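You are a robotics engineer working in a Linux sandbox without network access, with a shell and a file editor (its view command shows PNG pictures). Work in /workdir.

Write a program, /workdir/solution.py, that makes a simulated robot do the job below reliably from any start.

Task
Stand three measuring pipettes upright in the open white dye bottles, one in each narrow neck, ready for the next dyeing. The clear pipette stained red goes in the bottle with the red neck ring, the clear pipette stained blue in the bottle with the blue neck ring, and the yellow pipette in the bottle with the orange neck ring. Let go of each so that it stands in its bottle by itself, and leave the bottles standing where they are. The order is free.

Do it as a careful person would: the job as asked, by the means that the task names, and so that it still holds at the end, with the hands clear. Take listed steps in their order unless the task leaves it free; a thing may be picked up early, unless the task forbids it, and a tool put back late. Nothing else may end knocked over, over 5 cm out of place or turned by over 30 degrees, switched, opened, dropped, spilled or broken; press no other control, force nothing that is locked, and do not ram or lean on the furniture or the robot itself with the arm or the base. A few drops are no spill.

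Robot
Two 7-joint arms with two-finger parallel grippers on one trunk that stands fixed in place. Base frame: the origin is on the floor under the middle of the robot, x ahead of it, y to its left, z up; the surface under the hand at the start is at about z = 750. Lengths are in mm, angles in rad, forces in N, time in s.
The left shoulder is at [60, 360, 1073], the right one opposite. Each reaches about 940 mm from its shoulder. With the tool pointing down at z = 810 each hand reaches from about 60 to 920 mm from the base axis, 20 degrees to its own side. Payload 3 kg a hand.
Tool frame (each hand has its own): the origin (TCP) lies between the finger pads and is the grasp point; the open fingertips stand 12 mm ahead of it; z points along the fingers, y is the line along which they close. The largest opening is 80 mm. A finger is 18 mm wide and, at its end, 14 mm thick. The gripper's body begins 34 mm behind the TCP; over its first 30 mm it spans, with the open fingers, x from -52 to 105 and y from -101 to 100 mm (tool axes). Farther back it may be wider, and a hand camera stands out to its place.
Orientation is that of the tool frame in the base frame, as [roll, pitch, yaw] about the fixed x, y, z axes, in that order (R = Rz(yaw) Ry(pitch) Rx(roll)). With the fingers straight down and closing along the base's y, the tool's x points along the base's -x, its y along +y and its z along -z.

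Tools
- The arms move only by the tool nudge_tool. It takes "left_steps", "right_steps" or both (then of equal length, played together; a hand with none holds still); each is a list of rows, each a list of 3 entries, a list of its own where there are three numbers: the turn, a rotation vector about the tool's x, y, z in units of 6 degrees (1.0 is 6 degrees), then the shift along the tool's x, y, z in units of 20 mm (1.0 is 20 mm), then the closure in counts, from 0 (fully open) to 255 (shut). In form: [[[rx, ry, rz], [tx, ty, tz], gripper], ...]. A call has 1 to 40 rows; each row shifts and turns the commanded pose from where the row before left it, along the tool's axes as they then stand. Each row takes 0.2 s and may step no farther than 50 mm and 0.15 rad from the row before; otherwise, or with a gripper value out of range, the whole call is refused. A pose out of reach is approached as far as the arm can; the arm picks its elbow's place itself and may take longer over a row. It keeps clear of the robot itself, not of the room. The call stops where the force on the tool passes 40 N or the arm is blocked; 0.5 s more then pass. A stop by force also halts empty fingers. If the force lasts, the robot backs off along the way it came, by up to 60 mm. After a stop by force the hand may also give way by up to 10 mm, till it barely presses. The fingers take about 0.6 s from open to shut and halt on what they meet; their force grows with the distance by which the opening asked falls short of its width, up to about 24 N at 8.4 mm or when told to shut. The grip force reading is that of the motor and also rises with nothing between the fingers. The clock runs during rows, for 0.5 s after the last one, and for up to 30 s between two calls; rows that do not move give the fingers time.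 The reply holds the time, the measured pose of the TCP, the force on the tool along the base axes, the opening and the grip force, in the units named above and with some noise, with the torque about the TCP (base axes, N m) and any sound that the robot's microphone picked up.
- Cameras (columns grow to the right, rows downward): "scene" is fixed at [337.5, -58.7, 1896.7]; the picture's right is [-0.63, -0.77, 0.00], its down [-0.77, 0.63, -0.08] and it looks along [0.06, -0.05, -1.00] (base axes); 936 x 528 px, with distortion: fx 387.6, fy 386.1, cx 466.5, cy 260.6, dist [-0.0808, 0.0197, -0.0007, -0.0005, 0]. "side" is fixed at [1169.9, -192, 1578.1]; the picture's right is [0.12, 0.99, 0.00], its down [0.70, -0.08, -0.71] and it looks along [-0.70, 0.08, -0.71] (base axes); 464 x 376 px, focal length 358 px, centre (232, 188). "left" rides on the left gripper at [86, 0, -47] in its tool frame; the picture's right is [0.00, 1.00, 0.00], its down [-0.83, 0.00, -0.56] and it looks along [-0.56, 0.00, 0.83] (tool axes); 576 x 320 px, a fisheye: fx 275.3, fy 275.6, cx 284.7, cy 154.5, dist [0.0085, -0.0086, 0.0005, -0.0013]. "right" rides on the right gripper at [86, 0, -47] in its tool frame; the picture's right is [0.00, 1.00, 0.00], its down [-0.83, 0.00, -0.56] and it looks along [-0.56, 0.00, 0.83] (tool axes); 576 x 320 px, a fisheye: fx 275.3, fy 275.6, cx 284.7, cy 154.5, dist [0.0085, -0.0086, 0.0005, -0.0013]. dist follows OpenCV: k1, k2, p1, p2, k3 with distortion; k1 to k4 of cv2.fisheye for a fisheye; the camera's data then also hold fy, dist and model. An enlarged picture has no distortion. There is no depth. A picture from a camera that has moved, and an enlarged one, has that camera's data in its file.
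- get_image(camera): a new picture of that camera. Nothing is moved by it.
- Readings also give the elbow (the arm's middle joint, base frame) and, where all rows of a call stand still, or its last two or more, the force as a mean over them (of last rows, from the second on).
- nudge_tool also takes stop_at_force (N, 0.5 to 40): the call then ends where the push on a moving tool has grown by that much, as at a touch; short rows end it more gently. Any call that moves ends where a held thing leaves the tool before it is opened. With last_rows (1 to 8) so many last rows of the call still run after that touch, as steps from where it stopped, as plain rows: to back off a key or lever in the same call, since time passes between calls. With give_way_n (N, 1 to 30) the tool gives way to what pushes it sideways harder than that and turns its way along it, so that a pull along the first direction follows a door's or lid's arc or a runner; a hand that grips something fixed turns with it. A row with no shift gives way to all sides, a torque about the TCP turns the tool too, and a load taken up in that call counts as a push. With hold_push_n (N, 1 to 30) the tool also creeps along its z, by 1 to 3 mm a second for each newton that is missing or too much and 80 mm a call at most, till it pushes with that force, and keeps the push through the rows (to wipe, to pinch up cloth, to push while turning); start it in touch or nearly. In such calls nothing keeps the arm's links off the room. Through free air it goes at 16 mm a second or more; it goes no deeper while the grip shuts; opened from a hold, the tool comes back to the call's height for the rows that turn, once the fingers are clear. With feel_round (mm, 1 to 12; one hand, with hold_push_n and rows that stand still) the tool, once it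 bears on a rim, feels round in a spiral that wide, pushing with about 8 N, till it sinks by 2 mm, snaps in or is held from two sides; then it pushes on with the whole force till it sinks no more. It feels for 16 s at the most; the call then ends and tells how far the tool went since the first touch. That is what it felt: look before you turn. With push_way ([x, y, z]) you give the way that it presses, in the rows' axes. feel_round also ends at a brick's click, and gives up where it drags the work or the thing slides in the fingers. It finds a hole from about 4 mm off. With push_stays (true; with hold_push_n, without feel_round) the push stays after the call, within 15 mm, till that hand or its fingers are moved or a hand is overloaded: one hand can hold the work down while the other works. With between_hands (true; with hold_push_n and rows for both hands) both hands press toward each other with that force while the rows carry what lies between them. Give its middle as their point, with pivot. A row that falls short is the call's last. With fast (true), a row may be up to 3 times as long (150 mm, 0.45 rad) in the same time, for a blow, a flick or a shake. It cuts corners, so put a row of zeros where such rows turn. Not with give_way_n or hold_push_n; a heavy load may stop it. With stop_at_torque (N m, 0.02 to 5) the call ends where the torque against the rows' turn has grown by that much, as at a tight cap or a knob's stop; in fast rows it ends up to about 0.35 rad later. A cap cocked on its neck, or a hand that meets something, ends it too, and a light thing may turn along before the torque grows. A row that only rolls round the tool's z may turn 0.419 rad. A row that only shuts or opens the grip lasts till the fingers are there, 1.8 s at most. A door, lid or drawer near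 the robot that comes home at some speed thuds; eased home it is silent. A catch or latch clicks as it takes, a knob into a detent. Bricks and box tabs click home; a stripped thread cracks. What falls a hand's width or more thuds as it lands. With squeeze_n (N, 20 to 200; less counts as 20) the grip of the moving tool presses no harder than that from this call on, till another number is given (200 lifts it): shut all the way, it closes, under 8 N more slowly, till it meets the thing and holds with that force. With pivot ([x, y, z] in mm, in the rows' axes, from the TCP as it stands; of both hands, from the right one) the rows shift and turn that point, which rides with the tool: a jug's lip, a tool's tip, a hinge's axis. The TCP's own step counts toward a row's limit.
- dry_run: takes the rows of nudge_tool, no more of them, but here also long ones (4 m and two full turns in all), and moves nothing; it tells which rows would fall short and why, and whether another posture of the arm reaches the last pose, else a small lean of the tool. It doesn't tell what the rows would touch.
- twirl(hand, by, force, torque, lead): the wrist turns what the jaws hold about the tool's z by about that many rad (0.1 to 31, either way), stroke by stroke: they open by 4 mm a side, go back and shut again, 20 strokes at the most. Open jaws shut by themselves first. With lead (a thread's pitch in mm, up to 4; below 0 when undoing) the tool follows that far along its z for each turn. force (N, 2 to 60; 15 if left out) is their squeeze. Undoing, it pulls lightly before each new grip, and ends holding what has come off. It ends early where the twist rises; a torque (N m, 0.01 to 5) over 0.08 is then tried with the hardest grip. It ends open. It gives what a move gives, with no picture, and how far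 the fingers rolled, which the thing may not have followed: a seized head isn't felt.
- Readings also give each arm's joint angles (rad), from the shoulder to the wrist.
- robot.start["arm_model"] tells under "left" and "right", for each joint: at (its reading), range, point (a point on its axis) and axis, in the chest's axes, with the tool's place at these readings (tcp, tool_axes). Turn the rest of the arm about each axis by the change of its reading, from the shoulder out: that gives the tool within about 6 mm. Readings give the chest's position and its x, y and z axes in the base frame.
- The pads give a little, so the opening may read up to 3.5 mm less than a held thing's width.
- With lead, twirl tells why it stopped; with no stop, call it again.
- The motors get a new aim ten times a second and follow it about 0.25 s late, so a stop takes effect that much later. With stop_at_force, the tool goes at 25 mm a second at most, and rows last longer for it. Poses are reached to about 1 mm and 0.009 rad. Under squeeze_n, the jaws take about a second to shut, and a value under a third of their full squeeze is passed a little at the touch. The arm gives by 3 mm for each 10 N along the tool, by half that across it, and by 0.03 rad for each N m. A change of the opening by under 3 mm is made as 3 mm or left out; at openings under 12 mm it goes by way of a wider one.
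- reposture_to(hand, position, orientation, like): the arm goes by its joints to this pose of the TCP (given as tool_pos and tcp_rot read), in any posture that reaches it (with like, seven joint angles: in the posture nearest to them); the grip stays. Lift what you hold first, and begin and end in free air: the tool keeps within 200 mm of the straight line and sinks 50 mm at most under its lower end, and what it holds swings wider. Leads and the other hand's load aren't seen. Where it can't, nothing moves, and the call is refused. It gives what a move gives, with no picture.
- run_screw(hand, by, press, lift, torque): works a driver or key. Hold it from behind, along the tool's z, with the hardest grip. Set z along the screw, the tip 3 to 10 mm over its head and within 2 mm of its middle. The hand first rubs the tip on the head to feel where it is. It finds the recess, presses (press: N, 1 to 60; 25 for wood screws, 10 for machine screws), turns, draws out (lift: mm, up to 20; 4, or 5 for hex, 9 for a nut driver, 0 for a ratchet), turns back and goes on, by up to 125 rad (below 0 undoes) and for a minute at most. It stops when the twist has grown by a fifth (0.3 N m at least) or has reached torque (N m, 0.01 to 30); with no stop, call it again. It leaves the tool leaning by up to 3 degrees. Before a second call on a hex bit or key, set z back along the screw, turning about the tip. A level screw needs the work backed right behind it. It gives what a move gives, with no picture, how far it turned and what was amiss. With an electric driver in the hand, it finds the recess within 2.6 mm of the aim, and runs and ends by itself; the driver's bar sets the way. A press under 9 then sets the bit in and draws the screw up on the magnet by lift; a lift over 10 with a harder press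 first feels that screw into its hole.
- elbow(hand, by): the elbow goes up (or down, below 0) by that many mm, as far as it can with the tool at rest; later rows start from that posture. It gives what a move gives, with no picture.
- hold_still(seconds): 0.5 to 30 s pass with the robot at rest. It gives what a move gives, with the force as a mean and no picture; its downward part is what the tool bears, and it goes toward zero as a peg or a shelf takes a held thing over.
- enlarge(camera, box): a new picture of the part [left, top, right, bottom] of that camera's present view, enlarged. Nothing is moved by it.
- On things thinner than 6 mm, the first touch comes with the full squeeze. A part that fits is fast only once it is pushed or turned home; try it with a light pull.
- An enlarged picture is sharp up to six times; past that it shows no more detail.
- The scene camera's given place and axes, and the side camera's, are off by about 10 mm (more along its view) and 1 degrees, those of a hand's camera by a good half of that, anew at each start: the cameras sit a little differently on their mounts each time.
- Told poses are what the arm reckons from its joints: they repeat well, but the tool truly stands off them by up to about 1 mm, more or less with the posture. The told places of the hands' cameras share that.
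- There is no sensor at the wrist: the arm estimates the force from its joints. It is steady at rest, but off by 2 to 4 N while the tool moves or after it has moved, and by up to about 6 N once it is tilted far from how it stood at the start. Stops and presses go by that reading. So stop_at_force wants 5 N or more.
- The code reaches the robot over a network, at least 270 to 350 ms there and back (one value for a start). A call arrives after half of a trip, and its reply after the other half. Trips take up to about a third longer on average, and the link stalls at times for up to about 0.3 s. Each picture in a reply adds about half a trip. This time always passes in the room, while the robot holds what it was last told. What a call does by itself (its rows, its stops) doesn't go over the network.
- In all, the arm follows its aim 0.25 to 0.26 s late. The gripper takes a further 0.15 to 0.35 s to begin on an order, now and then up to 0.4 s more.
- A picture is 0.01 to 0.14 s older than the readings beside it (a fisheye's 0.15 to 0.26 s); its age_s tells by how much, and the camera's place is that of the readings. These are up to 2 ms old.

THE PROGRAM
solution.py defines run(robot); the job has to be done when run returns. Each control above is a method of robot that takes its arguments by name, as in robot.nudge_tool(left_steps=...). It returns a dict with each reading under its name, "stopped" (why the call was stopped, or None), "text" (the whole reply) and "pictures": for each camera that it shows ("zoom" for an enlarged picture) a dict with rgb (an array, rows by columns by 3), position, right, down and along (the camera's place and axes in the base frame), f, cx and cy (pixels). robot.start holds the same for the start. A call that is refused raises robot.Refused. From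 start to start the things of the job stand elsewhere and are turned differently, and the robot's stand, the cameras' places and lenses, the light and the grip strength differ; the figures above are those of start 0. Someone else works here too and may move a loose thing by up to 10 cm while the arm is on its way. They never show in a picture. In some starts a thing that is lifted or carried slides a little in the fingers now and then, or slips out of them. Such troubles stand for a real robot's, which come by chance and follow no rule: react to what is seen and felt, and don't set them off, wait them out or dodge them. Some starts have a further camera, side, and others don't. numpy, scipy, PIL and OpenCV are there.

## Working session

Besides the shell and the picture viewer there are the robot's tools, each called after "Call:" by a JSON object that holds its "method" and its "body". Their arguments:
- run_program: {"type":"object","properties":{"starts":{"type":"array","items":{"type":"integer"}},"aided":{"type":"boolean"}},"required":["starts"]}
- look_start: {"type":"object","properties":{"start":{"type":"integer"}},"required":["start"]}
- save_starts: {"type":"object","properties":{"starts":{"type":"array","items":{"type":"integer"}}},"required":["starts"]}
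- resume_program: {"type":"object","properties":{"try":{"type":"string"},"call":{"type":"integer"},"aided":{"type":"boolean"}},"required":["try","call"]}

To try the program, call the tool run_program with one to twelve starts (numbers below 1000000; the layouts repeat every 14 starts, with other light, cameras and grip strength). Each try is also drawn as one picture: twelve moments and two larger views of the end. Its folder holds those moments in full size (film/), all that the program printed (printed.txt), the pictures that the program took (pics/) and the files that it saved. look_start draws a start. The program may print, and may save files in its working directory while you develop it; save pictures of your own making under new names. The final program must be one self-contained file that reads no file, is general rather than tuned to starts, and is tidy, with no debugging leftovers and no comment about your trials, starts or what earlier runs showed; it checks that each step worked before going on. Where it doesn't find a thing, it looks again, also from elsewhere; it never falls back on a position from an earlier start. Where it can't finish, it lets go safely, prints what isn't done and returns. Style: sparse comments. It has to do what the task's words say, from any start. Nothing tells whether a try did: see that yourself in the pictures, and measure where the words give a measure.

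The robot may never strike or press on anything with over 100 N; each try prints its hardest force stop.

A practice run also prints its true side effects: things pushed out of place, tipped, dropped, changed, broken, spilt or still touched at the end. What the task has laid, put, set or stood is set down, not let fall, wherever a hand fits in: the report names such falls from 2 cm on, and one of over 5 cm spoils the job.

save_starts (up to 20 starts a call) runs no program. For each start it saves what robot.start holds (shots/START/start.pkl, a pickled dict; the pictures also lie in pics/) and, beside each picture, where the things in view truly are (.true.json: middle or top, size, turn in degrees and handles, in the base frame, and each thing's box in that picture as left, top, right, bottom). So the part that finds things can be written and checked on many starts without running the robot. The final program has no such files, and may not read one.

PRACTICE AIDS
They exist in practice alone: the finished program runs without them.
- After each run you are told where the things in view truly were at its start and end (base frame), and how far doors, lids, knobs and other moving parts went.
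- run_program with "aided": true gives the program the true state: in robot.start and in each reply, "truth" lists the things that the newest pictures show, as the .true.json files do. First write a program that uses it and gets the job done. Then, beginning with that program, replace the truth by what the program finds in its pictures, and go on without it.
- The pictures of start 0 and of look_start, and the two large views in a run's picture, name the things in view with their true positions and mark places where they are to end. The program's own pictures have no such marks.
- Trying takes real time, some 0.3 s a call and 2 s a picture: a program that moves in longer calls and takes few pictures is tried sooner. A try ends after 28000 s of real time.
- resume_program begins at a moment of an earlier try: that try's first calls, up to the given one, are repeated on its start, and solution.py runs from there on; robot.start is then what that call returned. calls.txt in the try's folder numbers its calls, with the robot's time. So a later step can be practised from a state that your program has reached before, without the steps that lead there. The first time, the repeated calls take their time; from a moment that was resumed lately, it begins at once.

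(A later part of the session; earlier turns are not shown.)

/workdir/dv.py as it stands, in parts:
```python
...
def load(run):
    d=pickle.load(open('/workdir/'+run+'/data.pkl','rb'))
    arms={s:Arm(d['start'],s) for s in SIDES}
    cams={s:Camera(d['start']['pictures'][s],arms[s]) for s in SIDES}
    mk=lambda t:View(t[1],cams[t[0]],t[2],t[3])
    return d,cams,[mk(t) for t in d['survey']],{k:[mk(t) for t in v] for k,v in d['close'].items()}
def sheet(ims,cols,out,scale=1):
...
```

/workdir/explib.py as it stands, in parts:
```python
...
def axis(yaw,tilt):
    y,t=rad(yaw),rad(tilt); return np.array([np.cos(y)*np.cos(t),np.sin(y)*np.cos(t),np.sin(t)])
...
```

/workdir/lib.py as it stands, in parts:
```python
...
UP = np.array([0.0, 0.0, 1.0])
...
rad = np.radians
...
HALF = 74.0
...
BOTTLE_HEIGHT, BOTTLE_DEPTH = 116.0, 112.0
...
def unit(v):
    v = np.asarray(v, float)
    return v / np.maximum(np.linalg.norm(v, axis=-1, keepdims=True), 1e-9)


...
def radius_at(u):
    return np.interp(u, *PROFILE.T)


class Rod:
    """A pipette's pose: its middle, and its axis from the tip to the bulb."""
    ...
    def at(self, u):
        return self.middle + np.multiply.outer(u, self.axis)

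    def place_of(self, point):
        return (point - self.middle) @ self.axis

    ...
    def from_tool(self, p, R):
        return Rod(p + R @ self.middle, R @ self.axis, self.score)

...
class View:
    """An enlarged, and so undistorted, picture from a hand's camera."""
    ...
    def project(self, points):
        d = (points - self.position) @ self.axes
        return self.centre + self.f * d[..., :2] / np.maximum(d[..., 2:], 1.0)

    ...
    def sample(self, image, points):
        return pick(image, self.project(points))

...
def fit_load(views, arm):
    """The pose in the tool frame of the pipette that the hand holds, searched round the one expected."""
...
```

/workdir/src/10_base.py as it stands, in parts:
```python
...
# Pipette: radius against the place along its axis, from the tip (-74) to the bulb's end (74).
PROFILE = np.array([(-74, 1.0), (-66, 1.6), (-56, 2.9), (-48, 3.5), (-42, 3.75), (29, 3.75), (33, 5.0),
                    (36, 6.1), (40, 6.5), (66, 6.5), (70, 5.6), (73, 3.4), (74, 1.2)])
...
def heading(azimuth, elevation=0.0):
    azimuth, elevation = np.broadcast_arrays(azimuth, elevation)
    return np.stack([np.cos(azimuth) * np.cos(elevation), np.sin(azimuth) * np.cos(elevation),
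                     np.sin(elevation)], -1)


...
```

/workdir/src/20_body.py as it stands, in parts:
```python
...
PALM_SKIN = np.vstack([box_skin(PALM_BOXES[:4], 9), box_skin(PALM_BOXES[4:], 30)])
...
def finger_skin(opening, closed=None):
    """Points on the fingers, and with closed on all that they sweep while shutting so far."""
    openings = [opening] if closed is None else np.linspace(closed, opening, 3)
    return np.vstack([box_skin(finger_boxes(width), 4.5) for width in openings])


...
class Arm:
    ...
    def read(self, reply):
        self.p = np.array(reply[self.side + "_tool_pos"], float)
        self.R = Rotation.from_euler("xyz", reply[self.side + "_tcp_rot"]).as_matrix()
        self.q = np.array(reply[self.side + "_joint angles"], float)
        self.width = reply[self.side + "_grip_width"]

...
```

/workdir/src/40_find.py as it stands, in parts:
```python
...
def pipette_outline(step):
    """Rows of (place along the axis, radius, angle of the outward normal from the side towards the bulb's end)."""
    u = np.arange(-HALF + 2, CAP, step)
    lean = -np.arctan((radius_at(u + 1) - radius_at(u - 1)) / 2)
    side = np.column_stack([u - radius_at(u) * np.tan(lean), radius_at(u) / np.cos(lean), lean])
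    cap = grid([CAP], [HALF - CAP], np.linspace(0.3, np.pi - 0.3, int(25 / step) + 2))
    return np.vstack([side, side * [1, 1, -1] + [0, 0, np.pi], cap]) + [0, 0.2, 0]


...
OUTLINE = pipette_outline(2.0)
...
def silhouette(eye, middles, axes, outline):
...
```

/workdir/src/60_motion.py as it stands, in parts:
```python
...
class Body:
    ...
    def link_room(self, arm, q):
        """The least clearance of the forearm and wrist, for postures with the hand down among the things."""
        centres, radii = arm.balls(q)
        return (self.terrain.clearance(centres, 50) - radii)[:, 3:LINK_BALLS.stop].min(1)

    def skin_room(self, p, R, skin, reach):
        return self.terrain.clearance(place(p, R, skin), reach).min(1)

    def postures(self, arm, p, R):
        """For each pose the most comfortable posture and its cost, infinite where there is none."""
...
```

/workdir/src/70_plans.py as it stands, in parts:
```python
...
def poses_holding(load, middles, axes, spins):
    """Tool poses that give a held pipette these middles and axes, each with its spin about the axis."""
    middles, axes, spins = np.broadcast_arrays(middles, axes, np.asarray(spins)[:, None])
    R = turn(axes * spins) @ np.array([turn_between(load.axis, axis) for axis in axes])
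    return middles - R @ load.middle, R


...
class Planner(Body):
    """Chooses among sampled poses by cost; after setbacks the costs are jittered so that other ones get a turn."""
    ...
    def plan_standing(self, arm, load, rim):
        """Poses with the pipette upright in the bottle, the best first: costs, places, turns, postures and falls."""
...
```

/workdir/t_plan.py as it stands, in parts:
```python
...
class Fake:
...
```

View /workdir/runs/010_start5/film.png

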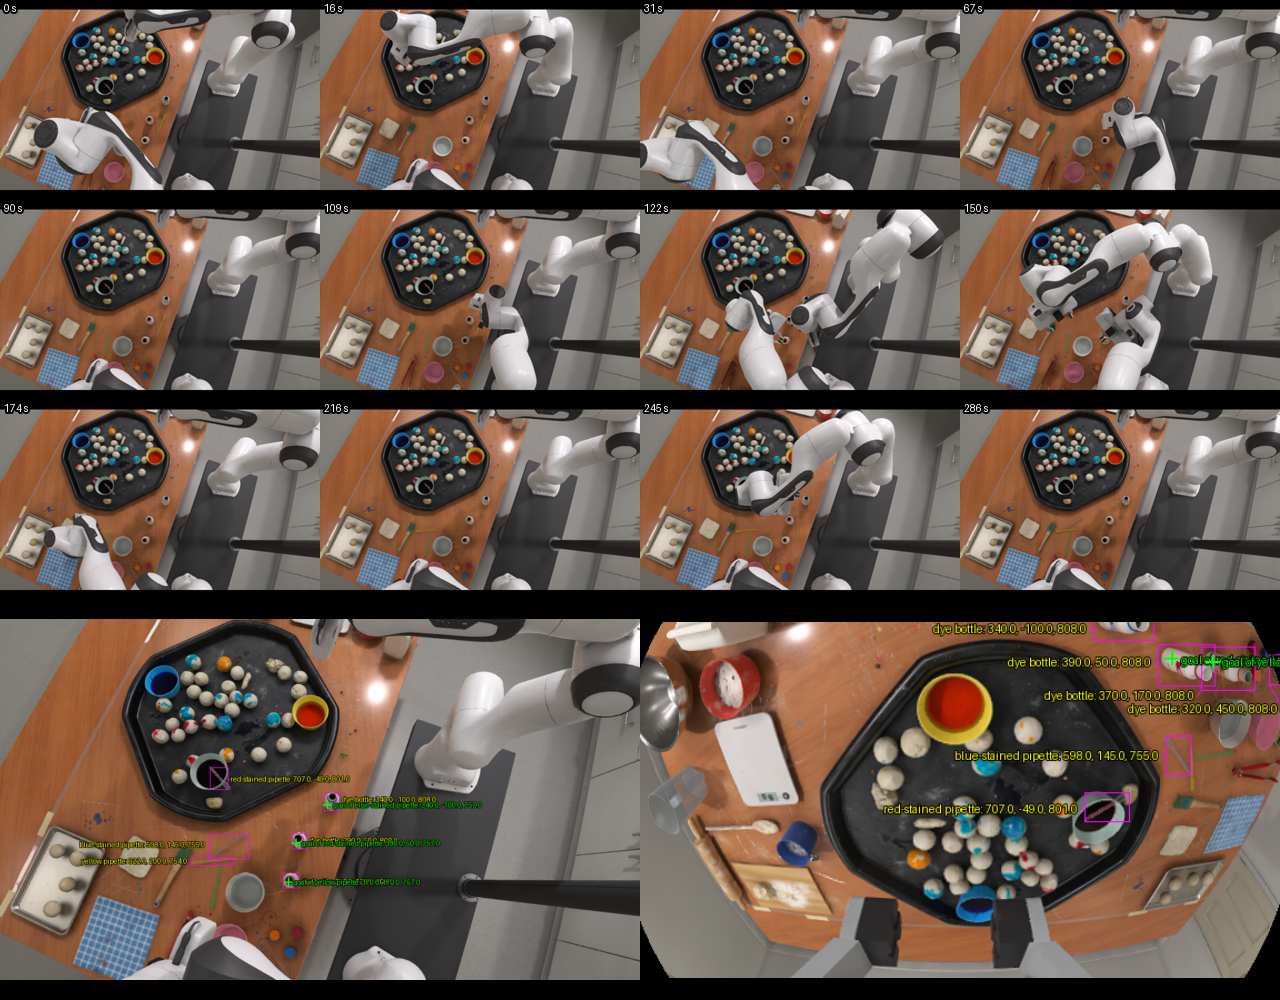

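```bash
cd /workdir && cat > lg.py <<'EOF'
from dv import *
import types
def views_of(d):
    out=[]
    for v in d['views']:
        cam=types.SimpleNamespace(error=v['error'],gains=v['gains'])
        A=v['told_axes']
        shot=dict(rgb=cv2.imdecode(v['jpg'],1)[...,::-1].copy(),f=v['f'],cx=v['centre'][0],cy=v['centre'][1],position=v['told'],right=A[:,0],down=A[:,1],along=A[:,2])
        w=View(shot,cam,v['tool'],v['opening']); w.truth=v['truth']; out.append(w)
    return out
def getlog(f):
    d=pickle.load(open(f,'rb')); return d,views_of(d)
def truth_near(views,point):
    T=[t for v in views for t in (v.truth or []) if t['name'].endswith('pipette')]
    if not T: return None
    return min(T,key=lambda t:np.linalg.norm(t['centre']-point))
def draw(v,rods,outline=OUTLINE,cols=((0,255,0),(255,0,255),(0,255,255))):
    im=np.clip(v.rgb,0,255).astype(np.uint8).copy()
    for r,c in zip(rods,cols):
        for p in v.project(silhouette(v.position,r.middle[None],r.axis[None],outline[::2])[0][0]):
            if np.abs(p).max()<3000: cv2.circle(im,tuple(np.rint(p*16).astype(int)),12,c,-1,cv2.LINE_AA,4)
    return im
if __name__=='__main__':
    ims=[]
    for f in sys.argv[1:]:
        d,V=getlog(f)
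        if d['kind']=='load':
            r=Rod(*d['load']).from_tool(d['p'],d['R']); pr=Rod(*d['prior']).from_tool(d['p'],d['R']); rods=[r]
        elif d['kind']=='rods': rods=[Rod(*x) for x in d['rods'][:3]]; r=rods[0]
        else: r=Rod(*d['rod']); rods=[r]
        t=truth_near(V,r.middle)
        print(f,'fit',r.middle,r.axis,'%.2f'%r.score,'truth',t and (t['centre'],t['yaw'],t['tilt']))
        ims+=[draw(v,rods) for v in V]
    sheet(ims,3 if len(ims)%4 else 4,'v/a.png',min(1,(12/len(ims))**.5*.7))
EOF
python lg.py runs/010_start5/log_{051,063,097}_load.pkl runs/010_start5/log_035_there.pkl; sed -n 38,46p runs/010_start5/calls.txt
```

```text
runs/010_start5/log_051_load.pkl fit [369.76 166.37 964.09] [-0.02  0.    1.  ] 0.59 truth ([371.0, 168.0, 960.0], 171.0, 89)
runs/010_start5/log_063_load.pkl fit [368.92 169.45 956.55] [0.01 0.01 1.  ] 0.47 truth ([371.0, 170.0, 939.0], 123.0, 90)
runs/010_start5/log_097_load.pkl fit [345.68 -97.79 964.12] [-0.13 -0.08  0.99] 0.43 truth ([346.0, -98.0, 961.0], -150.0, 81)
runs/010_start5/log_035_there.pkl fit [315.22  48.93 754.17] [-0.04 -1.    0.03] 0.66 truth ([315.0, 48.0, 755.0], -92.0, 2)
38 107.1 s nudge_tool
39 109.5 s nudge_tool
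40 112.0 s reposture_to
41 115.5 s reposture_to
42 118.5 s reposture_to
43 118.7 s enlarge
44 121.7 s reposture_to
45 123.0 s nudge_tool
46 124.8 s reposture_to
```

View /workdir/v/a.png

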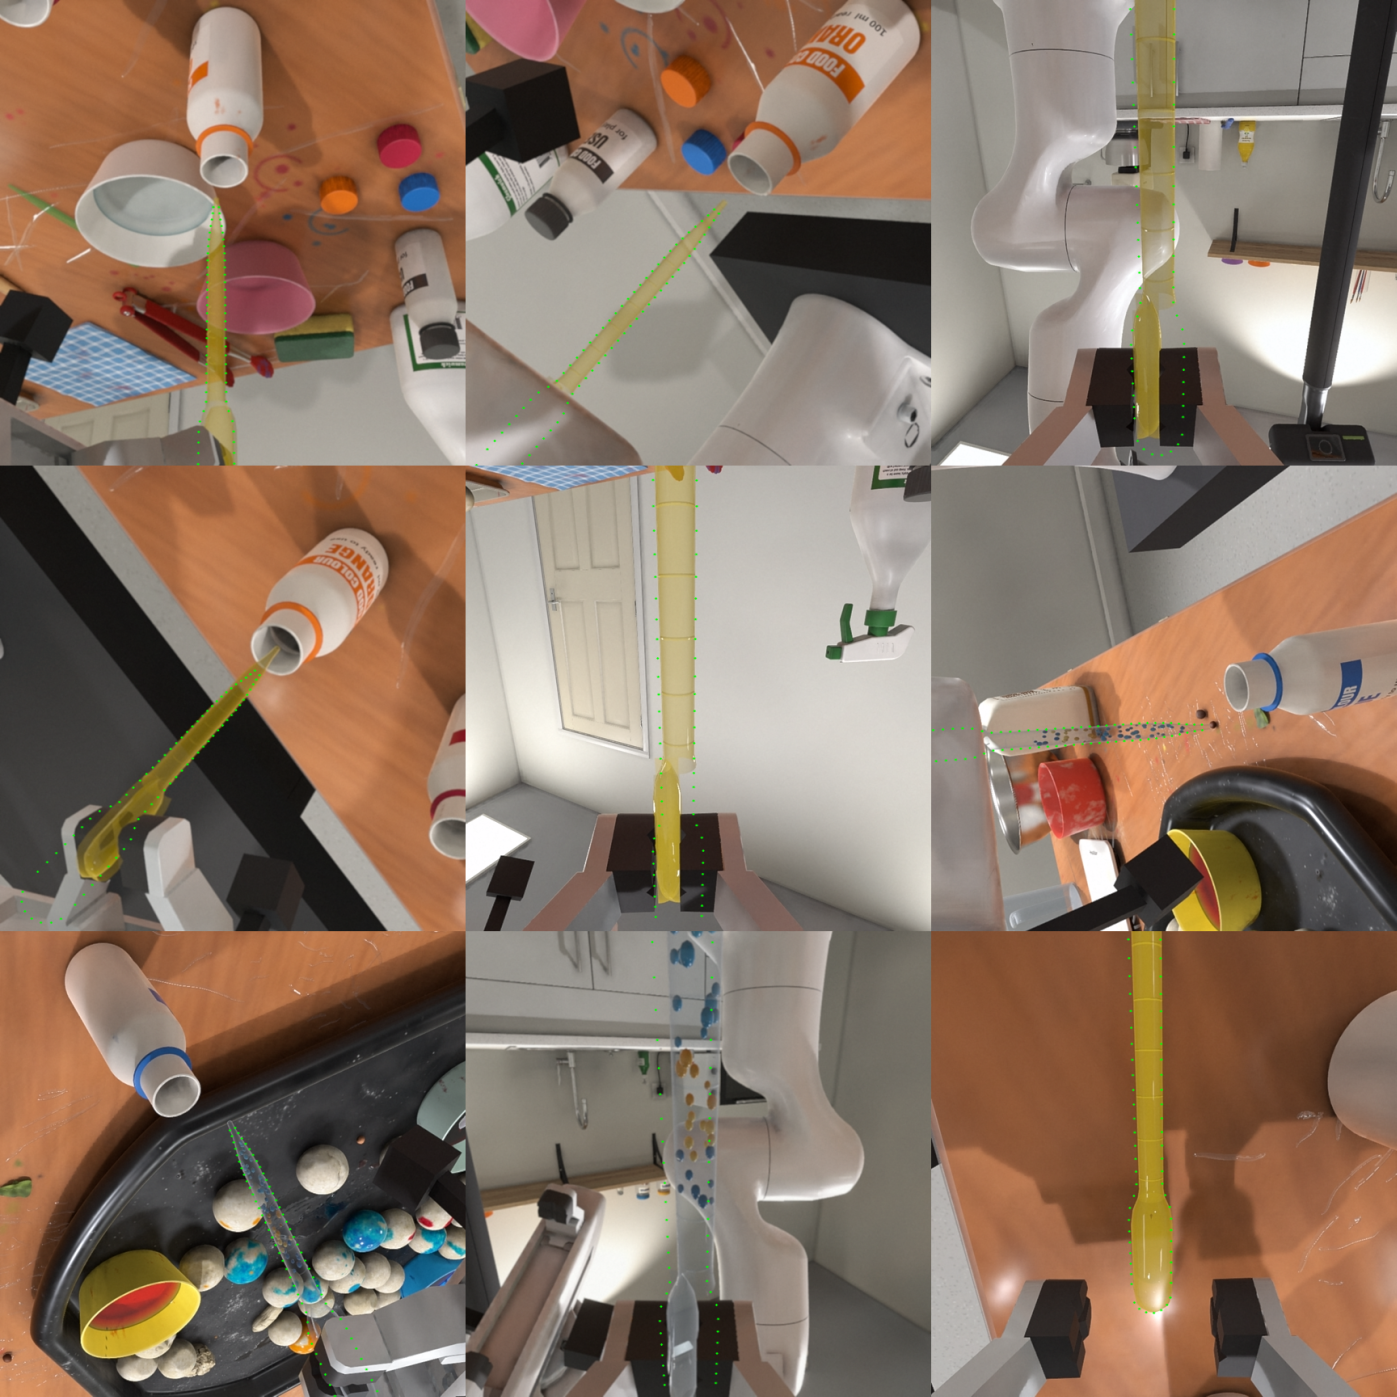

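```bash
cd /workdir && cat > t_prof2.py <<'EOF'
from lg import *
ims=[]
for f,k in (('051',0),('051',1),('060',0),('060',1),('097',0),('097',1)):
    d,V=getlog('runs/010_start5/log_%s_load.pkl'%f); r=Rod(*d['load']).from_tool(d['p'],d['R']); t=truth_near(V,r.middle)
    r=Rod(r.at(r.place_of(np.array(t['centre']))),r.axis); v=V[k]
    U,W=np.meshgrid(np.arange(-85,85,.125),np.arange(-9,9,.125))
    side=unit(np.cross(r.axis,r.middle-v.position))
    im=v.sample(v.rgb,r.at(U)+W[...,None]*side).copy()
    for u in range(-74,75,2):
        for s in(-1,1): cv2.circle(im,(int((u+85)*8),int((9+s*radius_at(u))*8)),1,(0,255,0),-1)
    ims.append(im)
sheet(ims,1,'v/a.png')
EOF
python t_prof2.py
cat > t_stand.py <<'EOF'
from lg import *
from t_plan import Fake
d0=pickle.load(open('runs/009_start5/data.pkl','rb')); P=Planner(Fake(d0['start']))
for arm in P.arms.values():
    spot=arm.shoulder+[380,0,150]; q,_=P.postures(arm,spot[None],np.diag([-1.,1,-1])[None]); arm.q=q[0]
T=pickle.load(open('runs/010_start5/terr_079.pkl','rb')); t=P.terrain; t.measured=T['measured'].astype(np.float32); t.bottles=T['bottles']; t.work=T['work']
d,V=getlog('runs/010_start5/log_097_load.pkl'); arm=P.arms['right']; rim=t.bottles['blue']
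for load in (Rod(*d['prior']),Rod(*d['load'])):
    spins=rad(np.arange(0,360,15)); p,R=poses_holding(load,rim+(HALF-BOTTLE_DEPTH+2)*UP,UP,spins)
    q,c=P.postures(arm,p,R)
    print('az',np.degrees(np.arctan2(R[:,1,2],R[:,0,2])).round()); print('cost',c); print('link',P.link_room(arm,q).round()); print('palm',P.skin_room(p,R,PALM_SKIN,6).round()); print('fing',P.skin_room(p,R,finger_skin(48,6),2).round())
    print(P.plan_standing(arm,load,rim)[0][:5])
EOF
python t_stand.py
```

```text
az [   0.   15.   30.   45.   60.   75.   90.  105.  120.  135.  150.  165.  180. -165. -150. -135. -120. -105.  -90.  -75.  -60.  -45.  -30.  -15.]
cost [2.17 3.69 4.81  inf  inf 2.84 1.57 0.95 0.61 0.52 0.47 0.46 0.46 0.46 0.47 0.48 0.53 0.67 0.88 1.1  1.51 1.53 2.34 1.8 ]
link [ 67.  73. -45.   2.  42.  90.  68.  58. 153. 151. 153. 156. 160. 153. 144.  96.  95. 102. 105. 132.  69.  70.  35.  58.]
palm [-100. -100. -100. -100. -100. -100.    4.   14.   12.   14.    1.   -1.    5.   43.   13.   20.   14.   14.    7.   20.   25.   22.   -9. -100.]
fing [8. 8. 8. 8. 8. 8. 8. 8. 8. 8. 8. 8. 8. 8. 8. 8. 8. 8. 8. 8. 8. 8. 8. 8.]
[0.55 0.87 0.9  1.18 1.34]
az [  -0.   15.   30.   45.   60.   75.   90.  105.  120.  135.  150.  165.  180. -165. -150. -135. -120. -105.  -90.  -75.  -60.  -45.  -30.  -15.]
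cost [1.8  2.82  inf  inf  inf 2.24 1.4  0.83 0.6  0.54 0.49 0.48 0.48 0.49 0.5  0.51 0.56 0.64 0.8  0.97 1.35 1.3  1.19 1.31]
link [ 13.   3. -98.   9. -16.  26.  12.  19. 115. 123. 126. 120. 121. 129. 112.  66.  67.  71.  74. 169.  41.  43.  -4.   2.]
palm [-146. -146. -146. -146. -146. -146.  -32.    2.   -1.    0.  -13.  -13.   31.   31.   -6.   -3.  -12.  -12.  -13.   -3.    8.   -7.  -60. -146.]
fing [8. 8. 8. 8. 8. 8. 8. 8. 8. 8. 8. 8. 8. 8. 8. 8. 8. 8. 8. 8. 8. 8. 8. 8.]
[inf inf inf inf inf]
```

View /workdir/v/a.png

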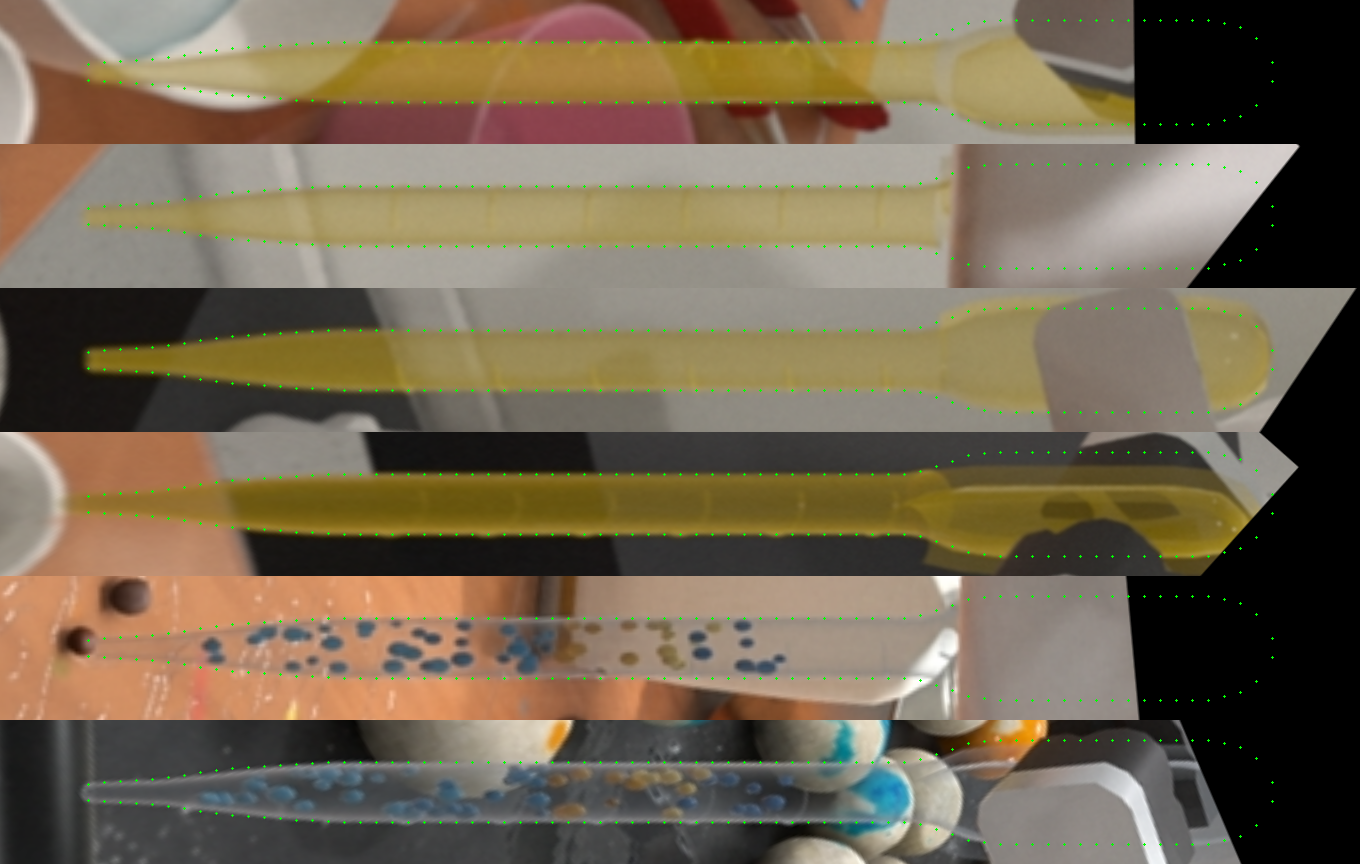

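```bash
cd /workdir && cat > t_load.py <<'EOF'
from lg import *
def replay(f,sel=None):
    d,V=getlog(f); arm=types.SimpleNamespace(p=d['p'],R=d['R'],load=Rod(*d['prior']))
    W=V if sel is None else [V[i] for i in sel]
    r=fit_load(W,arm).from_tool(d['p'],d['R']); t=truth_near(V,r.middle)
    if t is None: return 'no truth %.2f'%r.score
    e=r.middle-t['centre']; a=heading(rad(t['yaw']),rad(t['tilt']))
    if a@r.axis<0: a=a*[-1,-1,1] if abs((a*[-1,-1,1])@r.axis)>abs(a@r.axis) else -a
    return '%.2f ax %.1f lat %.1f ang %.1f'%(r.score,e@r.axis,np.linalg.norm(np.cross(e,r.axis)),np.degrees(np.arccos(min(1,abs(a@r.axis)))))
if __name__=='__main__':
    for f in sorted(sum([glob.glob(a+'/log_*_load.pkl') for a in sys.argv[1:]],[])):
        n=len(getlog(f)[1]); print(f[5:],replay(f),*(['|',replay(f,[0,2]),'|',replay(f,[1,2])] if n==3 else []))
EOF
python t_load.py runs/010_start5
sed -i 's/    return np.vstack(\[side, side \* \[1, 1, -1\] + \[0, 0, np.pi\], cap\]) + \[0, 0.2, 0\]/    return np.vstack([side, side * [1, 1, -1] + [0, 0, np.pi], cap])/' src/40_find.py
python - <<'EOF'
p='/workdir/src/10_base.py'; s=open(p).read()
a=s.index('PROFILE = '); b=s.index('HALF = ')
s=s[:a]+'''PROFILE = np.array([(-74, 1.1), (-66, 1.65), (-56, 2.8), (-48, 3.45), (-42, 3.7), (29, 3.7), (33, 5.1),
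                    (36, 6.2), (40, 6.6), (66, 6.6), (70, 5.7), (73, 3.5), (74, 1.2)])
'''+s[b:]
open(p,'w').write(s)
EOF
python t_load.py runs/010_start5
```

```text
010_start5/log_051_load.pkl 0.59 ax 4.1 lat 2.0 ang 0.3 | 0.54 ax 5.7 lat 2.5 ang 0.3 | 0.51 ax 5.0 lat 2.3 ang 0.2
010_start5/log_060_load.pkl 0.65 ax 3.2 lat 1.3 ang 0.2 | 0.54 ax 3.6 lat 2.5 ang 0.4 | 0.61 ax 2.7 lat 2.7 ang 0.9
010_start5/log_063_load.pkl 0.47 ax 17.5 lat 2.5 ang 1.1
010_start5/log_097_load.pkl 0.43 ax 3.1 lat 0.5 ang 0.4 | 0.43 ax 3.8 lat 1.6 ang 0.5 | 0.48 ax 1.3 lat 0.8 ang 0.5
010_start5/log_051_load.pkl 0.62 ax 2.5 lat 2.0 ang 0.3 | 0.70 ax 4.8 lat 2.5 ang 0.3 | 0.79 ax 3.1 lat 2.4 ang 0.3
010_start5/log_060_load.pkl 0.61 ax 1.6 lat 1.3 ang 0.2 | 0.77 ax 1.1 lat 2.5 ang 0.4 | 0.60 ax 0.4 lat 2.8 ang 0.3
010_start5/log_063_load.pkl 0.65 ax 2.5 lat 2.6 ang 0.3
010_start5/log_097_load.pkl 0.46 ax 0.8 lat 0.6 ang 0.4 | 0.40 ax 1.8 lat 1.5 ang 0.8 | 0.50 ax -0.7 lat 0.7 ang 0.6
```

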